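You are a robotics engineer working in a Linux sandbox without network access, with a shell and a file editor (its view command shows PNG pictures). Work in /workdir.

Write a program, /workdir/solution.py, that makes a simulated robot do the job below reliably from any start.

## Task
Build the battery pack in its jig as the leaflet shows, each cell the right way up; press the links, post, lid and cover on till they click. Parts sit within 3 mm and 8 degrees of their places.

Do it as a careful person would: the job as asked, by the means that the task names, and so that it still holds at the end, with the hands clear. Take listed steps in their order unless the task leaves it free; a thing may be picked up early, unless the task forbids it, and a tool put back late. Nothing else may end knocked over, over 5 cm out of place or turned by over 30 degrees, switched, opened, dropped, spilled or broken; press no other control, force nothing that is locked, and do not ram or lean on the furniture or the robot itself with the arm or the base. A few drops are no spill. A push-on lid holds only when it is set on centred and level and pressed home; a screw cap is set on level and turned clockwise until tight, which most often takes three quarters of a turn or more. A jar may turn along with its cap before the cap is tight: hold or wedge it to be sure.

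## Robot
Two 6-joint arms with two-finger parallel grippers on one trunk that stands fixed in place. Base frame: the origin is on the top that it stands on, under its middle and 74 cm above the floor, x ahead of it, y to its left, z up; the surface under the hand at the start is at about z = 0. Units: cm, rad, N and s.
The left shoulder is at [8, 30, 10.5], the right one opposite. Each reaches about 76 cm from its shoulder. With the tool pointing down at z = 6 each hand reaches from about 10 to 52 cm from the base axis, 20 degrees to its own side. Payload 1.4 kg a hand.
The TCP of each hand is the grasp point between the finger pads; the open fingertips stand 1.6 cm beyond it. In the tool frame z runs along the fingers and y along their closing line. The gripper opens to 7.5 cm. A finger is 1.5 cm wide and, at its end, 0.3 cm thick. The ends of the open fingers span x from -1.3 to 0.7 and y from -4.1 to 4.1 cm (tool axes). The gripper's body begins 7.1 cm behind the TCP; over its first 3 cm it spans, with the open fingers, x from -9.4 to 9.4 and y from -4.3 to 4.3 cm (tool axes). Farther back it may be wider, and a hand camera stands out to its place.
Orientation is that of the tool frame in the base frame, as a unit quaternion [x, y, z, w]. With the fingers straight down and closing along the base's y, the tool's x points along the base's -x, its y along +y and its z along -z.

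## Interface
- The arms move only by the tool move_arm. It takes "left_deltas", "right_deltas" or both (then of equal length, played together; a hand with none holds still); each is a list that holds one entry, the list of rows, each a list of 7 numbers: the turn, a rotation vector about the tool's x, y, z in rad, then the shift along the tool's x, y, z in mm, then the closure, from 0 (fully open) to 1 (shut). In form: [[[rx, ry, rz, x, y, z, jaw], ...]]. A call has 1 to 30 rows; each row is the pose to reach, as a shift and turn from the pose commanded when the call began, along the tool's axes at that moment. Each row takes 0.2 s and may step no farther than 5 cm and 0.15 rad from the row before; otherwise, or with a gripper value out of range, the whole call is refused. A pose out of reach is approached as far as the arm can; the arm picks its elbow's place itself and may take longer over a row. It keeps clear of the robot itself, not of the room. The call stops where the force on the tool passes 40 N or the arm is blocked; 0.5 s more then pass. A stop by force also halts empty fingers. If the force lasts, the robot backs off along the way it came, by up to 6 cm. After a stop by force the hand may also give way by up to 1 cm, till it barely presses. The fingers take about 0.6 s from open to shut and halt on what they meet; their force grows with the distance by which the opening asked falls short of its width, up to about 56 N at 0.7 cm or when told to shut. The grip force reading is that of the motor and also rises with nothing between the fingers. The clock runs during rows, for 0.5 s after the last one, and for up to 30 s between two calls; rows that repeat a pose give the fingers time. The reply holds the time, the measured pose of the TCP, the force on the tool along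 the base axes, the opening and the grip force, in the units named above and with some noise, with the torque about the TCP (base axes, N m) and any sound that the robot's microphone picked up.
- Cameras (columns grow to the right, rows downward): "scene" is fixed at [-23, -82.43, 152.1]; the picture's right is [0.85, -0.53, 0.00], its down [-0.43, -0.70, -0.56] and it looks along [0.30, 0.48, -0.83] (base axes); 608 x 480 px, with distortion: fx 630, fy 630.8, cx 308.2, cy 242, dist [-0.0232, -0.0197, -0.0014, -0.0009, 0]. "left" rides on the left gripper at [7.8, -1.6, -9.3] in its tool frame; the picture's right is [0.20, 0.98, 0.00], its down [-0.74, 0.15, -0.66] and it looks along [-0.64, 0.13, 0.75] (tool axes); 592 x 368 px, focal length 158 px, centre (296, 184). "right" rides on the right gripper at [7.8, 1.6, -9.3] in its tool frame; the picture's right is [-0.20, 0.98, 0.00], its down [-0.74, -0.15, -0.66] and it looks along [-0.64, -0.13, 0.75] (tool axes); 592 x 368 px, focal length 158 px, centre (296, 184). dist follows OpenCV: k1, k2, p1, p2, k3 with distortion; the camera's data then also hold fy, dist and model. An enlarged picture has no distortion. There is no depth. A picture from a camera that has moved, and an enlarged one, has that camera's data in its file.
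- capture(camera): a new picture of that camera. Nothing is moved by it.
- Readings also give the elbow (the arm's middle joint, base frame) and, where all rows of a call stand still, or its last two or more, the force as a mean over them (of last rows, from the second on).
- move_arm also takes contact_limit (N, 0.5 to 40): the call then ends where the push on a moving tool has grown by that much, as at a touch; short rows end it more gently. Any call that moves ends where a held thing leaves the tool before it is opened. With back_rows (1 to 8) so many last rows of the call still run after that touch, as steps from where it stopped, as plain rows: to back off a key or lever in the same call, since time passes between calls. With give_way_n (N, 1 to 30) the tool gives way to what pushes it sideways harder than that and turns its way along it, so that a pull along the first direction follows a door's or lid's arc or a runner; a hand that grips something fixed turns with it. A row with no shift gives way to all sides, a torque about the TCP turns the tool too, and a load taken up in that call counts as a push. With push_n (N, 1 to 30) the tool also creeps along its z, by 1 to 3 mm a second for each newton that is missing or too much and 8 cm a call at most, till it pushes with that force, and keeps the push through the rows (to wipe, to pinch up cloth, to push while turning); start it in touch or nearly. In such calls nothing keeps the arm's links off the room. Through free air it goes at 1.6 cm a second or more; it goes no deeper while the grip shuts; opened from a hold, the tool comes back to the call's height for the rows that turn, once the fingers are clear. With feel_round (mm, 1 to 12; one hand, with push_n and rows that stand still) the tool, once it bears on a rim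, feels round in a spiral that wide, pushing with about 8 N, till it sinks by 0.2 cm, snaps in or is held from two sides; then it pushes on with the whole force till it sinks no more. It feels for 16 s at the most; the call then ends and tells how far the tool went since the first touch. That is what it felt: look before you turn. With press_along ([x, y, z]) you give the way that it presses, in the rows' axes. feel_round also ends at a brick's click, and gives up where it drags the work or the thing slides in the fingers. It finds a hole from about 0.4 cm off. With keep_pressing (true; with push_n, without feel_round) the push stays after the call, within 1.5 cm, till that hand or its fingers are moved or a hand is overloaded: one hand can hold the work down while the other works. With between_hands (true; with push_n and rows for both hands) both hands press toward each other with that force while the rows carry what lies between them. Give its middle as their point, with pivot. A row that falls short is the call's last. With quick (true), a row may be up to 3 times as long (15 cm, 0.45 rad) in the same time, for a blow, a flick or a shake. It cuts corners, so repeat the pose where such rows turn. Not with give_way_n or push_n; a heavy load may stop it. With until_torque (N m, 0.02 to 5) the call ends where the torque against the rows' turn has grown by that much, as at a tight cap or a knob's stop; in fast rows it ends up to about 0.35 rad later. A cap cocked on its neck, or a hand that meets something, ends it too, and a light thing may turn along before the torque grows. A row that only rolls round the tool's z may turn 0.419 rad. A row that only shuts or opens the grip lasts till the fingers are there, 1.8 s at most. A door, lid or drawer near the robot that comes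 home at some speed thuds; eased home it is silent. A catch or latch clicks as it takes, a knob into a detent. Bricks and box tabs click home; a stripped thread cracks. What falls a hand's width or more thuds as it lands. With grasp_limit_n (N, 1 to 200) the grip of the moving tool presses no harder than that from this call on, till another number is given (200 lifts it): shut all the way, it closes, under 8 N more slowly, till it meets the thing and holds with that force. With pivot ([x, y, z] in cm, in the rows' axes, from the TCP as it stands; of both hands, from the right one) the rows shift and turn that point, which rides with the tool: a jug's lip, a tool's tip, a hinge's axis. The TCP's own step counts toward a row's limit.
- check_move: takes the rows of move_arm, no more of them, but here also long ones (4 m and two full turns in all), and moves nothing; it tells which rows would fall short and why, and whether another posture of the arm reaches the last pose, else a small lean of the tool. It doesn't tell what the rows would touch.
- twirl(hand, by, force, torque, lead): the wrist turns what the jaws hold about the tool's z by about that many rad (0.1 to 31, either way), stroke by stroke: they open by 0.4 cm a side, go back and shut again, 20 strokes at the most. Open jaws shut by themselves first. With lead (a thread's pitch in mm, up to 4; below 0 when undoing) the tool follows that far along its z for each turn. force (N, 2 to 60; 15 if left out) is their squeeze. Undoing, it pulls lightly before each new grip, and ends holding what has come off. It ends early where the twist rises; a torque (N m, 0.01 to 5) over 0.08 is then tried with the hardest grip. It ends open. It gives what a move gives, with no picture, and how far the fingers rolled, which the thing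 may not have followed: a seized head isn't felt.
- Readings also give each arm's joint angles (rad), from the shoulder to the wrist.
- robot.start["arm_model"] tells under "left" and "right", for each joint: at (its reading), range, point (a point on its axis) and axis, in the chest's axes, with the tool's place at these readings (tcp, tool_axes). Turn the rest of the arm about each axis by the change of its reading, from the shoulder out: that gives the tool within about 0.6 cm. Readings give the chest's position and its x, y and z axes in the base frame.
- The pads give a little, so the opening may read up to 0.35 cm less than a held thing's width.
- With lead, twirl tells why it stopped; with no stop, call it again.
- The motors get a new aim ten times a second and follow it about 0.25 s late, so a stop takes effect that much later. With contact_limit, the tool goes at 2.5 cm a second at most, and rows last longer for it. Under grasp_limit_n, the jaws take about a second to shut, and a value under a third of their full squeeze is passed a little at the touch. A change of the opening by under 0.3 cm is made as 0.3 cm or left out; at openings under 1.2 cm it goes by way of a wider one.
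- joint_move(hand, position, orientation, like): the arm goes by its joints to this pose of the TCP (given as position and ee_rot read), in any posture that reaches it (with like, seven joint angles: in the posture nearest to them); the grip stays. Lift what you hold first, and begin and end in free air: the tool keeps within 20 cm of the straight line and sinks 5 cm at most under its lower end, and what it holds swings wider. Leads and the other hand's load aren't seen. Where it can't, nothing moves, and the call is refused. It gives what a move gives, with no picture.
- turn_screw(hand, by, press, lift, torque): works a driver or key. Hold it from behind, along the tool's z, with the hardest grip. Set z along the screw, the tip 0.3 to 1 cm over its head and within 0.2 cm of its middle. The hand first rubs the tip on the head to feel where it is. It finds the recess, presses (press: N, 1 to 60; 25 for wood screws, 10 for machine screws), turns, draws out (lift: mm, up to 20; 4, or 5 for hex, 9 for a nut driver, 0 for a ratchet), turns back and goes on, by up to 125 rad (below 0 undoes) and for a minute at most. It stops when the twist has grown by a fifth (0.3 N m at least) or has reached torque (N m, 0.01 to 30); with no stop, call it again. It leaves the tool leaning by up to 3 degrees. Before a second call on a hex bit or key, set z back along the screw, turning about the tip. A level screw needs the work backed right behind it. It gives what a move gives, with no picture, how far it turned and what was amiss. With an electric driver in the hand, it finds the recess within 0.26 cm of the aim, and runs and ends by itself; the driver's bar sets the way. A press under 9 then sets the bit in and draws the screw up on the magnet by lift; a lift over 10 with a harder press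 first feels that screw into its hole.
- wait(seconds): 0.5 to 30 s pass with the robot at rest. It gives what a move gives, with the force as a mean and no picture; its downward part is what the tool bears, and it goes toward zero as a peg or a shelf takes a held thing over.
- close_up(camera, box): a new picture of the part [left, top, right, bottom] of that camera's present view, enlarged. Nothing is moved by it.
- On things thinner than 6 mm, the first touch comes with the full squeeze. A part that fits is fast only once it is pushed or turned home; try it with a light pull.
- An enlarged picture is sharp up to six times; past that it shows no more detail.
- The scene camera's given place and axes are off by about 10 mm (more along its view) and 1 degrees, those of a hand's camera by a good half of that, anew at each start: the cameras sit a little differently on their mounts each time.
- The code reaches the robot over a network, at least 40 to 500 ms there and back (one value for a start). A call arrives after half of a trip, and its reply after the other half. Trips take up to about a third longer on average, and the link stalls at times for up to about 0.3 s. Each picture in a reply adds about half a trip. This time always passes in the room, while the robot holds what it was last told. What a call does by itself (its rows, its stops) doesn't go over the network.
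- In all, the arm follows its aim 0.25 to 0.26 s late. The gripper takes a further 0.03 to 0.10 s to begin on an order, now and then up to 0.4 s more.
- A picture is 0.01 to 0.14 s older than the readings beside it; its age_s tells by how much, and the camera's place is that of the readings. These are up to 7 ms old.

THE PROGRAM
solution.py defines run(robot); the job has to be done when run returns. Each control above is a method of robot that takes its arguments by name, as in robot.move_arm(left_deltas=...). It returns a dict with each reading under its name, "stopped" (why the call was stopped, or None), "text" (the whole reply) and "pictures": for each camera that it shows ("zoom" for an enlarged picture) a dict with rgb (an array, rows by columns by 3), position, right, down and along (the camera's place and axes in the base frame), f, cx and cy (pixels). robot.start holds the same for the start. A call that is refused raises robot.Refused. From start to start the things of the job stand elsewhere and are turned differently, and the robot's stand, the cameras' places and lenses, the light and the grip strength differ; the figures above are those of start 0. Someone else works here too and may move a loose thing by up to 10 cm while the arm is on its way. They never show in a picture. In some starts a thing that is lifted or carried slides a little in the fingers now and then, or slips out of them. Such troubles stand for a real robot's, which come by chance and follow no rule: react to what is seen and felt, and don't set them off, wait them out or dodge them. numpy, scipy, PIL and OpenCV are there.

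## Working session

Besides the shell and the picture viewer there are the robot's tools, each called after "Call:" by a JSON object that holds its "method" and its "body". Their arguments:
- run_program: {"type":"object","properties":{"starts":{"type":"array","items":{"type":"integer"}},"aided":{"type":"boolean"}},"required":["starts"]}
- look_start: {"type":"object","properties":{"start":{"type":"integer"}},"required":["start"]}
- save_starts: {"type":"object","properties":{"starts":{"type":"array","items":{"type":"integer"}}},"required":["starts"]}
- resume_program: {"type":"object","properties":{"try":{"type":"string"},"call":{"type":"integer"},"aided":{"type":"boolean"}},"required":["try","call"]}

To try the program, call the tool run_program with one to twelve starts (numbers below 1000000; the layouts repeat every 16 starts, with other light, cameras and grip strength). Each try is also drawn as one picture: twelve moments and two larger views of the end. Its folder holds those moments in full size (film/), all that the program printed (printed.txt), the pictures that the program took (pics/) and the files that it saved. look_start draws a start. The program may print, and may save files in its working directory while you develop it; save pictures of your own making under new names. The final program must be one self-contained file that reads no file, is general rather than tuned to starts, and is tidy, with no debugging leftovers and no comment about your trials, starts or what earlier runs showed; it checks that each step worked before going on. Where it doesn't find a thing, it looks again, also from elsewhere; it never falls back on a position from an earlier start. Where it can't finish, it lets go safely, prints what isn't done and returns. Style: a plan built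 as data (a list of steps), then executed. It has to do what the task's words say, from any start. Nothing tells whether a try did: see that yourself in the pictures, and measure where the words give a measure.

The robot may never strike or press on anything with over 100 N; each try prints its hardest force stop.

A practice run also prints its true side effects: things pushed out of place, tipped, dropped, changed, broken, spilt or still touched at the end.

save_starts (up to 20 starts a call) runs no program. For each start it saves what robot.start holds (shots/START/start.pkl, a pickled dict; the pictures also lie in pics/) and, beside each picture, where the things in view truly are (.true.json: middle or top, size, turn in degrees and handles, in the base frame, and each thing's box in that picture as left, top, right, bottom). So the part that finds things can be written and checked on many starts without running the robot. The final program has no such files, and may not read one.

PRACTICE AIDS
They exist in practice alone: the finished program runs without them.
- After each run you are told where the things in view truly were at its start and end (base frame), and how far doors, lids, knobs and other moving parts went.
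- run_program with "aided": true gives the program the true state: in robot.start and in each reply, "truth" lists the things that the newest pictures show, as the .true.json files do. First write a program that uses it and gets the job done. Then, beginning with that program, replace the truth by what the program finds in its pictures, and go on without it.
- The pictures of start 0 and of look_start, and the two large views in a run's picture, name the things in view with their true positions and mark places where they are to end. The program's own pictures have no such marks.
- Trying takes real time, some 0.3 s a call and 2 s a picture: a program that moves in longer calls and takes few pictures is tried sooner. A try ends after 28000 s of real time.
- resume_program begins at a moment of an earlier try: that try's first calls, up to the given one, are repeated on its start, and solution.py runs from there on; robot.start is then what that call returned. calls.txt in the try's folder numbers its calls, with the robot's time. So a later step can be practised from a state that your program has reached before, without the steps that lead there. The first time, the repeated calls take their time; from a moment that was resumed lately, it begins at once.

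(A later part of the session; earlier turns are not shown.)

```bash
cd /workdir; cat src/e_arm.py src/f_sight.py
```

```text
# ---------------------------------------------------------------- arms and things

# An arm's errors, as likely sizes: its foot's pose, joint offsets, play, the TCP, the camera's mount.
FOOT, OFFSETS, PLAY, TIP, MOUNT = slice(0, 6), slice(6, 12), slice(12, 18), slice(18, 21), slice(21, 27)
ARM_DOUBT = np.r_[[0.02] * 3, [0.7] * 3, [0.03] * 6, 0.0025, [0.0015] * 2, [0.003] * 3, 0.08, 0.02, 0.08,
                  [0.006] * 3, [0.55] * 3]
# A dying shake of all joints leaves each in the middle of its friction and play.
SHAKE = np.outer([1.3, 1.3, -1, -1, 0.75, 0.75, -0.55, -0.55, 0.38, 0.38, -0.22, -0.22, 0.1, 0],
                 [0.01, 0.01, -0.011, 0.014, -0.012, 0.015])
LIGHT_TOUCH = 7.0


class Arm:
    """One arm. Poses given to it are true poses; it turns them into the robot's own by its errors."""

    def __init__(self, robot, side):
        self.robot, self.side = robot, side
        self.errors, self.slots = np.zeros(len(ARM_DOUBT)), None
        self.closure, self.clicked, self.held = 0.0, False, None
        self.balance = self.table = None
        self.note(robot.start)
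        self.aim = self.joints_at_look = self.joints

    def note(self, reply):
        pose = shift(*reply[self.side + "_position"])
        pose[:3, :3] = Rotation.from_quat(reply[self.side + "_ee_rot"]).as_matrix()
        self.joints = backward(self.side, pose)
        self.gap = reply[self.side + "_finger_gap"]
        self.force = np.array(reply.get(self.side + "_mean force") or reply[self.side + "_ft_force"])

    def correct(self, step):
        self.errors += step

    def foot(self, errors):
        return shoulder(self.side) @ nudge(errors[..., FOOT]) @ inverse(shoulder(self.side))

    def place(self, joints=None, errors=None):
        """The true pose of the tool."""
        joints = self.joints if joints is None else joints
        errors = self.errors if errors is None else errors
        tool = forward(self.side, joints + errors[..., OFFSETS] + errors[..., PLAY])
        return self.foot(errors) @ tool @ shift(*errors[..., TIP].T)

    def mount(self, errors=None):
        return camera_mount(self.side) @ nudge((self.errors if errors is None else errors)[..., MOUNT])

    def eye(self, joints=None):
        return self.place(joints) @ self.mount()

    def joints_for(self, poses):
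        own = inverse(self.foot(self.errors)) @ poses @ shift(*-self.errors[TIP])
        return backward(self.side, own) - self.errors[OFFSETS] - self.errors[PLAY]

    def play(self, rows, **options):
        """Moves through rows of joint angles; tells whether it got to the end."""
        for first in range(0, len(rows), 30):
            some = rows[first:first + 30]
            steps = offset(forward(self.side, self.aim), forward(self.side, some)) * [1, 1, 1, 10, 10, 10]
            deltas = [step + [self.closure] for step in steps.tolist()]
            reply = self.robot.move_arm(**{self.side + "_deltas": [deltas]}, **options)
            self.note(reply)
            self.clicked |= "click" in reply["text"]
            self.aim = self.joints if reply["stopped"] else some[-1]
            if reply["stopped"]:
                if "as much as was asked" in reply["stopped"]:
                    return False
                raise Trouble(reply["stopped"])
        return True

    def spaced(self, path, pace):
        """Rows along a path of joint angles (a function of 0 to 1), easing in and out."""
        for count in itertools.count(2):
            share = np.linspace(0, 1, count)
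            rows = path((share - 0.1 * np.sin(2 * PI * share))[:, None])
            poses = forward(self.side, rows)
            steps = offset(poses[:-1], poses[1:])
            if length(steps[:, :3]).max() < 0.14 and length(steps[:, 3:]).max() < pace:
                return rows[1:]

    def follow(self, stations, shake=False):
        """Goes by the joints from station to station."""
        rows = [self.spaced(lambda share: start + share * (end - start), 4.2)
                for start, end in zip([self.aim, *stations], stations)]
        self.play(np.concatenate(rows + [stations[-1] + SHAKE[:None if shake else 0], [stations[-1]]]))
        if shake:
            self.aim = self.joints

    def line_to(self, pose, pace=1.5):
        start = self.place(self.aim)
        step = offset(start, pose)
        return self.spaced(lambda share: self.joints_for(start @ nudge(share * step)), pace)

    def slide(self, pose, pace=1.5, **options):
        """Goes in a straight line; tells whether it got there."""
        return self.play(self.line_to(pose, pace), **options)

    def settle(self, pose, within=0.05):
        """Comes to rest at a pose near by, as exactly as the joints' friction allows."""
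        for _ in range(4):
            self.play(np.r_[self.line_to(pose), self.joints_for(pose) + SHAKE])
            self.aim = self.joints
            miss = self.place()[:3, 3] - pose[:3, 3]
            if length(miss * [1, 1, 0.25]) < within:
                break

    def open_to(self, gap):
        closure = float(np.clip(1 - gap / FULL_GAP, 0, 1))
        if closure != self.closure:
            self.closure = closure
            self.play(self.aim[None])


class Thing:
    """A thing on the bench. Its pose is in its holder's axes (a hand, or the thing that it is built
    onto), or the table's; it is None while the thing has to be looked for."""

    def __init__(self, kind):
        self.kind, self.shape = kind, kind.shape
        self.pose = self.holder = self.slots = None

    @property
    def loose(self):
        return bool(self.kind.grasps) and self.holder is None

    def place(self):
        return self.pose if self.holder is None else self.holder.place() @ self.pose

    def middle(self):
        return carry(self.place(), self.shape.middle[None])[0]

    def correct(self, step):
        if self.pose is not None:
            self.pose = self.pose @ nudge(step)


def doubt(pose, turns, shifts):
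    """The spread of a pose in its own axes, for likely turns and shifts along the axes that it is given in."""
    back = np.kron(np.eye(2), pose[:3, :3].T) * np.r_[turns, shifts]
    return back @ back.T


class Belief:
    """A Kalman filter over the errors of the arms and the poses of the things."""

    def __init__(self, arms, things):
        self.members, size = [*arms, *things], 0
        for member in self.members:
            count = len(ARM_DOUBT) if member in arms else 6
            member.slots, size = np.arange(size, size + count), size + count
        self.spread = np.zeros((size, size))
        for arm in arms:
            self.restart(arm, np.diag(ARM_DOUBT ** 2))

    def restart(self, member, spread):
        self.spread[member.slots] = self.spread[:, member.slots] = 0
        self.loosen(member, spread)

    def loosen(self, member, spread):
        self.spread[np.ix_(member.slots, member.slots)] += spread

    def forget_play(self, arm):
        """The farther an arm has gone since its last look, the less is known about its play."""
        way = length(arm.joints - arm.joints_at_look)
        kept = 0.85 * math.exp(-way / 0.4) if way > 1e-4 else 1.0
        slots, arm.joints_at_look = arm.slots[PLAY], arm.joints
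        arm.errors[PLAY] *= kept
        self.spread[slots] *= kept
        self.spread[:, slots] *= kept
        self.spread[slots, slots] += (1 - kept ** 2) * ARM_DOUBT[PLAY] ** 2

    def expect(self, arm, thing):
        """The thing's pose for the arm's camera, how that hangs on the state, and its spread."""
        tiny, world = 1e-5, thing.place()
        seen = inverse(arm.eye()) @ world
        errors = arm.errors + tiny * np.eye(len(ARM_DOUBT))
        tools = arm.place() if thing.holder is arm else arm.place(errors=errors)
        slopes = np.zeros((6, len(self.spread)))
        slopes[:, arm.slots] = offset(seen, inverse(tools @ arm.mount(errors)) @ world).T / tiny
        member = thing
        while isinstance(member, Thing) and member.slots is not None:
            place = member.place()
            slopes[:, member.slots] = offset(world, place @ nudge(tiny * np.eye(6)) @ inverse(place) @ world).T / tiny
            member = member.holder
        radius, sight = thing.shape.radius, inverse(seen)[:3, 3] - thing.shape.middle
        spread = slopes @ self.spread @ slopes.T + np.diag([(0.001 + 0.01 / radius) ** 2] * 3 + [1e-4] * 3)
        spread[3:, 3:] += np.outer(sight, sight) * (0.0005 + 0.008 / radius) ** 2
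        return seen, slopes, spread

    def learn(self, slopes, spread, step, information):
        prior = np.linalg.inv(spread)
        gain = self.spread @ slopes.T @ prior
        self.spread -= gain @ (spread - np.linalg.inv(prior + information)) @ gain.T
        self.spread = (self.spread + self.spread.T) / 2
        for member in self.members:
            member.correct(gain[member.slots] @ step)


# ---------------------------------------------------------------- finding and measuring

VIEW = np.array([592, 368])
POCKET_FLOOR = 0.3
GOOD_FIT = 0.62


@dataclass
class Sighting:
    """One fit of a thing to a picture, and what the filter needs to learn from it."""
    pose: np.ndarray
    edges: float
    paint: float
    evidence: tuple

    @property
    def merit(self):
        return self.edges + 0.5 * self.paint

    @property
    def good(self):
        return self.edges > GOOD_FIT and self.paint > 0.3


def alike(kind, first, second, turn=0.3, way=0.8):
    steps = offset(first @ kind.twins, second)
    return bool(((length(steps[:, :3]) < turn) & (length(steps[:, 3:]) < way)).any())


class Sight:
    """What is known about the bench, and the ways of looking that keep it up to date."""

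    def __init__(self, robot):
        self.robot = robot
        self.arms = [Arm(robot, side) for side in SIDES]
        self.things = [Thing(kind) for kind in KINDS for _ in range(kind.count)]
        self.belief = Belief(self.arms, self.things)

    def all(self, kind):
        return [thing for thing in self.things if thing.kind is kind]

    def one(self, kind):
        return self.all(kind)[0]

    def known(self):
        return [thing for thing in self.things if thing.pose is not None]

    def missing(self):
        return [thing for thing in self.things if thing.pose is None]

    def placed(self, arm, things):
        back = inverse(arm.eye())
        return [(thing.shape, back @ thing.place()) for thing in things]

    def others(self, arm, thing):
        return self.placed(arm, [other for other in self.known() if other is not thing])

    def picture(self, arm, around=None, bare=False):
        """A picture of the arm's camera, enlarged around some points of the table if they are given."""
        self.belief.forget_play(arm)
        if around is None:
            data = self.robot.capture(camera=arm.side)["pictures"][arm.side]
        else:
            points = carry(inverse(arm.eye()), around)
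            pixels = np.clip(158.1 * points[:, :2] / np.maximum(points[:, 2:], 2) + VIEW / 2, 0, VIEW)
            half = VIEW / 2 * np.clip(((np.ptp(pixels, axis=0) + 12) / VIEW).max() * 1.1, 1 / 6, 1)
            middle = np.clip((pixels.min(0) + pixels.max(0)) / 2, half, VIEW - half)
            frame = [int(round(edge)) for edge in (*(middle - half), *(middle + half))]
            data = self.robot.close_up(camera=arm.side, box=frame)["pictures"]["zoom"]
        picture = Picture(data, arm.balance, arm.table)
        if not bare:
            solids = finger_solids(arm.gap, -6.9) + [GRIPPER_BODY]
            picture.covered = picture.mask([(solids, inverse(arm.mount()))], 1 + picture.focal / 200)
        return picture

    def calibrate(self, arm):
        """Learns the camera's colours from the grey gripper and the table, and its place from the fingers."""
        arm.open_to(FULL_GAP)
        tint = tints(self.robot.capture(camera=arm.side)["pictures"][arm.side]["rgb"])
        grey, table = (np.median(part.reshape(-1, 3), 0) for part in (tint[320:360, 270:320], tint[:150]))
        arm.balance, arm.table = np.r_[grey[:2], table[2]], (table - grey)[:2]
        fingers = Thing(Kind("fingers", Shape(*finger_solids(arm.gap))))
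        fingers.pose, fingers.holder = EYE, arm
        picture = self.picture(arm, carry(arm.place(), grid([0], [-6, 6], [2.5, -2])), bare=True)
        sighting = max((self.measure(arm, picture, fingers, []) for _ in range(3)), key=lambda one: one.merit)
        if sighting.edges < 0.7:
            raise Trouble(f"the {arm.side} camera does not show its fingers clearly")
        self.belief.learn(*sighting.evidence)

    def measure(self, arm, picture, thing, others=None):
        shape = thing.shape
        others = self.others(arm, thing) if others is None else others
        expected, slopes, spread = self.belief.expect(arm, thing)
        chosen = picture.unhidden(shape, expected, shape.spots, others, itself=False)
        best = None
        for attempt in range(3):
            start = expected
            if attempt or picture.blur(shape, expected, spread) > 3:
                start = picture.climb(shape, expected[None], np.linalg.cholesky(spread)[None], chosen)[0][0]
            pose, information, edges = picture.fit(shape, start, expected, spread, others)
            match, whole = picture.paint_match(shape, pose, picture.unhidden(shape, pose, shape.spots, others))
            step = offset(expected, pose)
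            likely = step @ np.linalg.solve(spread, step) < 45
            sighting = Sighting(pose, edges * likely, match / max(whole, 1), (slopes, spread, step, information))
            best = max(best or sighting, sighting, key=lambda one: one.merit)
            if best.edges > 0.8 or (attempt and best.paint < 0):
                break
        return best

    def look(self, arm, thing, picture=None):
        """Measures a thing that should be about where it is thought to be; tells whether it is."""
        picture = picture or self.picture(arm, carry(thing.place(), thing.shape.corners))
        sighting = self.measure(arm, picture, thing)
        if sighting.good:
            self.belief.learn(*sighting.evidence)
        return sighting.good

    def in_view(self, arm, picture, thing):
        """The share of the thing's near side that the picture can show, and its area in pixels."""
        shape, pose = thing.shape, inverse(arm.eye()) @ thing.place()
        spots = carry(pose, shape.spots)
        front = (spots * (shape.normals @ pose[:3, :3].T)).sum(1) < 0
        pixels = picture.project(spots)
        shown = front & picture.inside(pixels) & ~picture.covered[picture.index(pixels)] & (spots[:, 2] > 1)
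        shown[shown] = picture.unhidden(shape, pose, shape.spots[shown], self.others(arm, thing), itself=False)
        return shown.sum() / front.sum(), picture.paint_match(shape, pose, shown)[1], shown

    def floor(self, point):
        """The height at which a thing stands here: in a pocket, or on the table."""
        for holder in (self.one(RACK), self.one(STAND)):
            if holder.pose is not None and holder.shape.solids[0].contains(carry(inverse(holder.pose), point[None]) * [1, 1, 0] + [0, 0, 0.5]):
                return POCKET_FLOOR
        return 0.0

    def guesses(self, arm, picture, kind, points, slack):
        """The likeliest ways for such a thing to lie near these points, going by paint alone."""
        turns = spin(Z, np.arange(12 if len(kind.twins) == 1 else 6) * PI / 6)
        lies = [turn @ rest for rest in kind.rests
                for turn in turns[:1 if len(kind.twins) > 2 and abs(rest[Z, Z]) > 0.5 else None]]
        if len(kind.twins) > 2:
            lies += [spin(Z, PI) @ lie for lie in lies if abs(lie[Z, Z]) < 0.5]
        poses = np.array([shift(*point[:2], self.floor(point) if kind.grasps else 0) @ lie
                          for point in points for lie in lies])
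        steps = np.array([np.kron(np.eye(2), pose[:3, :3].T) * [0, 0, 0.25, slack, slack, 0] for pose in poses])
        eye = arm.eye()
        poses, matches = picture.climb(kind.shape, inverse(eye) @ poses, steps, slice(None, None, 2), 24, 7)
        shares = matches / np.maximum(picture.paint_match(kind.shape, poses, slice(None, None, 2))[1], 1)
        found = []
        for index in np.argsort(-matches):
            pose = eye @ poses[index]
            if shares[index] > 0.15 and matches[index] > 0.6 * matches.max() and len(found) < 3:
                found += [] if any(alike(kind, pose, other) for other in found) else [pose]
        return found

    def lay(self, thing, pose):
        thing.pose, thing.holder = pose, None
        self.belief.restart(thing, doubt(pose, (0.004, 0.004, 0.12), (0.5, 0.5, 0.03)))

    def identify(self, arm, thing, near):
        """Takes a close look for the thing about this pose, trying each way that it could lie."""
        middle = carry(near, thing.shape.middle[None])
        picture = self.picture(arm, carry(near, thing.shape.corners))
        before, tried = (thing.pose, self.belief.spread.copy()), []
        for pose in self.guesses(arm, picture, thing.kind, middle, 0.4):
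            self.lay(thing, pose)
            tried.append((self.measure(arm, picture, thing), pose))
        sighting, pose = max(tried, key=lambda one: one[0].merit, default=(None, None))
        if sighting and sighting.good:
            self.lay(thing, pose)
            if self.in_view(arm, picture, thing)[0] > 0.45:
                self.belief.learn(*sighting.evidence)
                return True
        thing.pose, self.belief.spread = before
        return False

    def blobs(self, arm, picture, kind, spent):
        """Points on the table for the largest unexplained patches of the kind's paint, nearest first."""
        alike_things = [thing for thing in self.known() if kind.paint in thing.shape.paints]
        explained = picture.mask([(shape.solids, pose) for shape, pose in self.placed(arm, alike_things)], 2)
        mask = np.uint8((picture.score(kind.paint) > 0) & ~explained & ~spent)
        mask = cv2.morphologyEx(mask, cv2.MORPH_CLOSE, np.ones((3, 3)))
        count, labels, stats, _ = cv2.connectedComponentsWithStats(mask)
        eye, found = arm.eye(), []
        for label in range(1, count):
            if stats[label, cv2.CC_STAT_AREA] < 14:
                continue
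            patch = labels == label
            rays = picture.rays(np.argwhere(patch)[:, ::-1]) @ eye[:3, :3].T
            if (unit(rays)[:, Z] > -0.3).any():
                continue
            depths = (kind.shape.middle[Z] * 1.3 - eye[Z, 3]) / rays[:, Z]
            points = eye[:3, 3] + rays * depths[:, None]
            size = ((depths / picture.focal) ** 2 / length(rays)).sum() / (kind.shape.spot_area * len(kind.shape.spots))
            rim = (cv2.dilate(np.uint8(patch), np.ones((11, 11))) > cv2.dilate(np.uint8(patch), np.ones((5, 5))))
            rim &= ~picture.covered
            on_table = ((picture.off_table < 3) | (picture.score("wood") > 0) | explained)[rim].sum() / max(rim.sum(), 1)
            if 0.05 < size < 0.6 * kind.count and on_table > 0.35 and length(points.mean(0) - eye[:3, 3]) < 55:
                found.append((length(points.mean(0) - eye[:3, 3]), points, patch))
        return [one[1:] for one in sorted(found, key=lambda one: one[0])]

    def discover(self, arm, picture):
        """Looks in a whole picture for the things whose places are not known."""
        for kind in KINDS:
            spent = np.zeros_like(picture.covered)
            for _ in range(kind.count + 3):
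                wanted = [thing for thing in self.missing() if thing.kind is kind]
                blobs = self.blobs(arm, picture, kind, spent) if wanted else []
                if not blobs:
                    break
                points, patch = blobs[0]
                seeds = np.r_[[points.mean(0)], points[::len(points) // 5] if kind is CELL else points[:0]]
                guesses = self.guesses(arm, picture, kind, seeds, 0.5 + 0.1 * kind.shape.radius)
                if not (guesses and self.identify(arm, wanted[0], guesses[0])):
                    tried = [(kind.shape.solids, inverse(arm.eye()) @ pose) for pose in guesses[:1]]
                    part = picture.mask(tried, 2) & patch
                    spent |= part if kind is CELL and part.sum() > 0.1 * patch.sum() else patch
```

```bash
cd /workdir; cat dev/hooks.py dev/x2.py dev/common.py tools.py
```

```text
# ================================================================ development only
import pickle, time, os
np.set_printoptions(precision=2, suppress=True, linewidth=220)
_out = open('out.txt', 'w'); _count = itertools.count(); os.makedirs('dbg', exist_ok=True); DEV = {}
def dbg(*a): print(*a, file=_out, flush=True)
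def brief(T): return '(%.2f %.2f %.2f y%.1f t%.1f)' % (*T[:3, 3], math.degrees(math.atan2(T[1, 0], T[0, 0]) if abs(T[2, 2]) > .5 else math.atan2(T[1, 2], T[0, 2])), math.degrees(math.acos(np.clip(T[2, 2], -1, 1))))
_measure = Sight.measure
def measure(self, arm, picture, thing, others=None):
    s = _measure(self, arm, picture, thing, others); n = next(_count)
    im = np.ascontiguousarray(picture.rgb[:, :, ::-1]); oth = self.others(arm, thing) if others is None else others
    exp = s.pose @ inverse(nudge(s.evidence[2]))
    for M, col, sp in ((exp, (0, 255, 255), 12), (s.pose, (255, 0, 255), 4)):
        for u, v in np.rint(picture.project(carry(M, picture.outline(thing.shape, M, oth, sp)[0]))).astype(int): im[v, u:u + 2] = col
    text = '%d %s %s e%.2f p%.2f' % (n, arm.side[0], thing.kind.name, s.edges, s.paint)
    cv2.putText(im, text, (3, 14), 0, .5, (0, 255, 255), 1); cv2.imwrite('dbg/%04d.jpg' % n, im)
    dbg('  M', text, 'OK' if s.good else '--', brief(arm.eye() @ s.pose), 'step', s.evidence[2] * [57.3, 57.3, 57.3, 10, 10, 10])
    return s
Sight.measure = measure
def run(robot):
    w=Sight(robot);t0=time.process_time()
    for arm in w.arms[::-1]:
        side=arm.side;h0=-SIDES[side]*arm.joints[0]
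        arm.follow([arm.joints_for(over_table(side,h0,22,17))])
        w.calibrate(arm);arm.open_to(0)
        for h,r,z,roll in ((-.55,22,17,0),(0.1,22,17,0),(.7,22,17,0),(1.25,22,17,0),(.9,30,15,.3),(.3,32,15,0),(-.4,32,15,0),(-.6,22,17,0)):
            arm.follow([backward(side,over_table(side,h,r,z,roll))]);p=w.picture(arm);dbg('VIEW',side,h,r,'cpu %.1f'%(time.process_time()-t0))
            for t in w.known():
                if not t.kind.grasps and w.in_view(arm,p,t)[0]>.6 and length(t.middle()-arm.eye()[:3,3])<45: w.look(arm,t)
            w.discover(arm,p);dbg('missing',[t.kind.name for t in w.missing()])
        dbg(arm.errors*np.r_[[57.3]*3,[1]*3,[57.3]*12,[1]*3,[57.3]*3,[1]*3])
    for t in w.known(): dbg(t.kind.name,brief(t.place()),t.middle())
    print('missing',[t.kind.name for t in w.missing()],'cpu %.1f'%(time.process_time()-t0))
import sys,pickle,glob,json,time,os
sys.path.insert(0,'/workdir')
import tools
for _f in sorted(glob.glob('/workdir/src/?_*.py')): exec(compile(open(_f).read(),_f,'exec'))
np.set_printoptions(precision=3,suppress=True,linewidth=200)
def overlay(p,items,k=1,others=()):
    im=cv2.resize(np.ascontiguousarray(p.rgb[:,:,::-1]),None,fx=k,fy=k,interpolation=cv2.INTER_CUBIC)
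    for sh,M in items:
        P,_=p.outline(sh,M,others,3)
        for u,v in np.rint((p.project(carry(M,P))+0.5)*k-0.5).astype(int): im[v,u]=(255,0,255);im[v,u+1]=(255,255,255)
    return im
def fitdims(make,par,views,fixed=(),reaches=(5,4,3,3,2.5,2,2,2),sd=.3,quiet=False):
    """views: dicts p,key,arg,pre(optional pose between key pose and object),others ; poses: dict key->[M,M0,sd6]"""
    views,poses=views;par=dict(par);keys=[k for k in par if k not in fixed];p0=np.array([par[k] for k in keys]);nk=len(keys);pk=list(poses)
    for rc in reaches:
        N=nk+6*len(pk);H=np.zeros((N,N));b=np.zeros(N);qs=[];cache={}
        H[:nk,:nk]+=np.eye(nk)/sd**2;b[:nk]+=(np.array([par[k] for k in keys])-p0)/sd**2
        for v in views:
            a=v.get('arg')
            if a not in cache:
                sh=make(par,a);cache[a]=sh,np.array([(make(dict(par,**{k:par[k]+1e-4}),a).edges[:,:6]-sh.edges[:,:6])/1e-4 for k in keys])
            sh,dE=cache[a];p=v['p'];M=poses[v['key']][0];P,al=p.outline(sh,M,v.get('others',()),3)
            if 'keep' in v: k_=v['keep'](P);P,al=P[k_],al[k_]
            E=sh.edges;D=E[:,3:6]-E[:,:3];t=np.clip(((P[:,None]-E[:,:3])*D).sum(2)/np.maximum((D*D).sum(1),1e-12),0,1)
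            e=length(E[:,:3]+t[...,None]*D-P[:,None]).argmin(1);t=t[np.arange(len(P)),e]
            S=carry(M,P);px=p.project(S);n=unit(p.project(carry(M,P+.01*al))-px)[:,::-1]*[1,-1];off,w=p.nearest_edges(px,n,rc);r=-off
            g=p.focal/S[:,2:]*np.c_[n,-(n*S[:,:2]).sum(1)/S[:,2]]@M[:3,:3]
            J=np.c_[((dE[:,e,:3]+t[:,None]*(dE[:,e,3:]-dE[:,e,:3]))*g).sum(2).T,np.cross(P,g),g];sc=max(.8,rc/2.5);W=w/(1+(r/sc)**2)**2/sc**2*.3
            ix=np.r_[np.arange(nk),nk+6*pk.index(v['key'])+np.arange(6)];H[np.ix_(ix,ix)]+=J.T@(J*W[:,None]);b[ix]+=J.T@(W*r);qs.append((w*(np.abs(r)<1)).mean())
        for i,k in enumerate(pk):
            M,M0,s=poses[k];ix=nk+6*i+np.arange(6);H[ix,ix]+=1/np.array(s)**2;b[ix]+=offset(M0,M)/np.array(s)**2
        x=-np.linalg.solve(H,b)
        for k,d in zip(keys,x): par[k]+=d
        for i,k in enumerate(pk): poses[k][0]=poses[k][0]@nudge(x[nk+6*i:nk+6*i+6])
    s=np.sqrt(np.diag(np.linalg.inv(H)))
    if not quiet: print('q',np.round(np.percentile(qs,[0,10,50,90]),2),', '.join('%s=%.3f(%.0f)'%(k,par[k],1000*e) for k,e in zip(keys,s)))
    return par
import cv2, numpy as np, glob, sys
def montage(files, out, cols=2, scale=1.0, label=True):
    ims=[]
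    for f in files:
        im=cv2.imread(f) if isinstance(f,str) else f.copy()
        if scale!=1: im=cv2.resize(im,None,fx=scale,fy=scale,interpolation=cv2.INTER_AREA if scale<1 else cv2.INTER_CUBIC)
        if label and isinstance(f,str): cv2.putText(im,f.split('/')[-1][:-4],(3,14),0,0.45,(0,255,255),1)
        ims.append(im)
    h=max(i.shape[0] for i in ims); w=max(i.shape[1] for i in ims)
    rows=(len(ims)+cols-1)//cols
    M=np.zeros((rows*h,cols*w,3),np.uint8)
    for k,im in enumerate(ims):
        M[k//cols*h:k//cols*h+im.shape[0],k%cols*w:k%cols*w+im.shape[1]]=im
    cv2.imwrite(out,M)
if __name__=="__main__":
    montage(sys.argv[4:],sys.argv[1],int(sys.argv[2]),float(sys.argv[3]))
```

Call:
{"method": "run_program", "body": {"starts": [32,34,40], "aided": true}}

```text
start 32: the program ran to its end; ended at 137 s after 99 calls; force stops 0; side effects: none; picture: runs/013_start32/film.png
truly, at the start (base frame, cm): pack base middle [14.8, 12.1, 2.7], turned 91.0 degrees; green cell middle [14.8, 28.5, 2.2], turned -84.0 degrees; green cell middle [26.4, 26.6, 2.5], turned -81.0 degrees; green cell middle [19.0, 31.4, 2.2], turned 161.0 degrees; green cell middle [27.1, 22.4, 2.5], turned -81.0 degrees; green cell middle [38.9, 6.1, 2.2], turned 60.0 degrees; green cell middle [30.5, 35.7, 2.5], turned -81.0 degrees; green cell middle [31.8, 27.4, 2.5], turned -81.0 degrees; green cell middle [31.1, 31.6, 2.5], turned -81.0 degrees; green cell middle [32.4, 23.3, 2.5], turned -81.0 degrees; green cell middle [33.1, 19.1, 2.5], turned -81.0 degrees; heat sensor middle [45.2, -10.9, 2.4], turned -81.0 degrees; cell link middle [24.5, -25.7, 0.5], turned 130.0 degrees; cell link middle [13.3, -9.1, 0.5], turned -148.0 degrees; cell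 link middle [15.1, -1.8, 0.5], turned 29.0 degrees; cell link middle [47.0, -29.9, 0.5], turned -103.0 degrees
truly, at the end (base frame, cm): pack base middle [14.8, 12.1, 2.7], turned 91.0 degrees; green cell middle [14.8, 28.5, 2.2], turned -84.0 degrees; green cell middle [26.4, 26.6, 2.5], turned -81.0 degrees; green cell middle [19.0, 31.4, 2.2], turned 161.0 degrees; green cell middle [27.1, 22.4, 2.5], turned -81.0 degrees; green cell middle [38.9, 6.1, 2.2], turned 60.0 degrees; green cell middle [30.5, 35.7, 2.5], turned -81.0 degrees; green cell middle [31.8, 27.4, 2.5], turned -81.0 degrees; green cell middle [31.1, 31.6, 2.5], turned -81.0 degrees; green cell middle [32.4, 23.3, 2.5], turned -81.0 degrees; green cell middle [33.1, 19.1, 2.5], turned -81.0 degrees; heat sensor middle [45.2, -10.9, 2.4], turned -81.0 degrees; cell link middle [24.5, -25.7, 0.5], turned 130.0 degrees; cell link middle [47.0, -29.9, 0.5], turned -103.0 degrees; pack lid middle [35.4, -29.5, 1.8], turned 99.0 degrees; contact cover middle [42.8, -23.1, 1.1], turned 119.0 degrees
missing ['link'] cpu 91.1

start 34: the program ran to its end; ended at 155 s after 119 calls; force stops 0; side effects: none; picture: runs/013_start34/film.png
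truly, at the start (base frame, cm): pack base middle [40.1, -3.2, 2.7], turned -109.0 degrees; green cell middle [16.1, 23.6, 2.2], turned -152.0 degrees; green cell middle [26.4, 16.6, 2.5], turned -81.0 degrees; green cell middle [25.8, 20.7, 2.5], turned -81.0 degrees; green cell middle [27.1, 12.4, 2.5], turned -81.0 degrees; green cell middle [27.7, 8.3, 2.5], turned -81.0 degrees; green cell middle [30.5, 25.7, 2.5], turned -81.0 degrees; green cell middle [40.2, 21.9, 2.2], turned -95.0 degrees; green cell middle [31.1, 21.6, 2.5], turned -81.0 degrees; green cell middle [37.9, 16.3, 2.2], turned 62.0 degrees; green cell middle [33.1, 9.1, 2.5], turned -81.0 degrees; heat sensor middle [45.2, -20.9, 2.4], turned -81.0 degrees; cell link middle [39.5, -29.9, 0.5], turned -97.0 degrees; cell link middle [47.7, -40.1, 0.5], turned 142.0 degrees; cell link middle [14.3, -34.9, 0.5], turned -54.0 degrees; cell link middle [29.1, -33.0, 0.5], turned 7.0 degrees
truly, at the end (base frame, cm): pack base middle [40.1, -3.2, 2.7], turned -109.0 degrees; green cell middle [26.4, 16.6, 2.5], turned -81.0 degrees; green cell middle [27.1, 12.4, 2.5], turned -81.0 degrees; green cell middle [27.7, 8.3, 2.5], turned -81.0 degrees; green cell middle [30.5, 25.7, 2.5], turned -81.0 degrees; green cell middle [40.2, 21.9, 2.2], turned -95.0 degrees; green cell middle [31.1, 21.6, 2.5], turned -81.0 degrees; green cell middle [37.9, 16.3, 2.2], turned 62.0 degrees; green cell middle [33.1, 9.1, 2.5], turned -81.0 degrees; heat sensor middle [45.2, -20.9, 2.4], turned -81.0 degrees; cell link middle [39.5, -29.9, 0.5], turned -97.0 degrees; cell link middle [47.7, -40.1, 0.5], turned 142.0 degrees; cell link middle [14.3, -34.9, 0.5], turned -54.0 degrees; cell link middle [29.1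, -33.0, 0.5], turned 7.0 degrees; terminal post middle [21.8, -23.4, 1.0], turned -90.0 degrees; pack lid middle [39.5, -42.0, 1.8], turned 94.0 degrees
missing ['link', 'link', 'cell', 'sensor'] cpu 98.0

start 40: the program ran to its end; ended at 154 s after 99 calls; force stops 0; side effects: none; picture: runs/013_start40/film.png
truly, at the start (base frame, cm): pack base middle [45.5, -27.3, 2.7], turned -54.0 degrees; green cell middle [17.1, -13.8, 2.2], turned 19.0 degrees; green cell middle [31.4, -8.4, 2.5], turned -81.0 degrees; green cell middle [30.8, -4.3, 2.5], turned -81.0 degrees; green cell middle [32.1, -12.6, 2.5], turned -81.0 degrees; green cell middle [18.3, -19.4, 2.2], turned -125.0 degrees; green cell middle [35.5, 0.7, 2.5], turned -81.0 degrees; green cell middle [36.8, -7.6, 2.5], turned -81.0 degrees; green cell middle [36.1, -3.4, 2.5], turned -81.0 degrees; green cell middle [46.0, -14.8, 2.2], turned 132.0 degrees; green cell middle [38.1, -15.9, 2.5], turned -81.0 degrees; heat sensor middle [50.2, -45.9, 2.4], turned -81.0 degrees; cell link middle [51.4, -41.1, 0.5], turned 148.0 degrees; cell link middle [47.6, -73.1, 0.5], turned -154.0 degrees; cell link middle [43.0, -53.8, 0.5], turned 104.0 degrees; cell link middle [33.1, -49.9, 0.5], turned -103.0 degrees
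truly, at the end (base frame, cm): pack base middle [45.5, -27.3, 2.7], turned -54.0 degrees; green cell middle [17.1, -13.8, 2.2], turned 19.0 degrees; green cell middle [31.4, -8.4, 2.5], turned -81.0 degrees; green cell middle [30.8, -4.3, 2.5], turned -81.0 degrees; green cell middle [32.1, -12.6, 2.5], turned -81.0 degrees; green cell middle [18.3, -19.4, 2.2], turned -125.0 degrees; green cell middle [35.5, 0.7, 2.5], turned -81.0 degrees; green cell middle [36.8, -7.6, 2.5], turned -81.0 degrees; green cell middle [36.1, -3.4, 2.5], turned -81.0 degrees; green cell middle [46.0, -14.8, 2.2], turned 132.0 degrees; green cell middle [38.1, -15.9, 2.5], turned -81.0 degrees; heat sensor middle [50.2, -45.9, 2.4], turned -81.0 degrees; cell link middle [51.4, -41.1, 0.5], turned 148.0 degrees; cell link middle [43.0, -53.8, 0.5], turned 104.0 degrees; cell link middle [33.1, -49.9, 0.5], turned -103.0 degrees; terminal post middle [43.0, -61.5, 1.0], turned 179.0 degrees
missing ['link', 'link', 'link', 'sensor'] cpu 100.1
```

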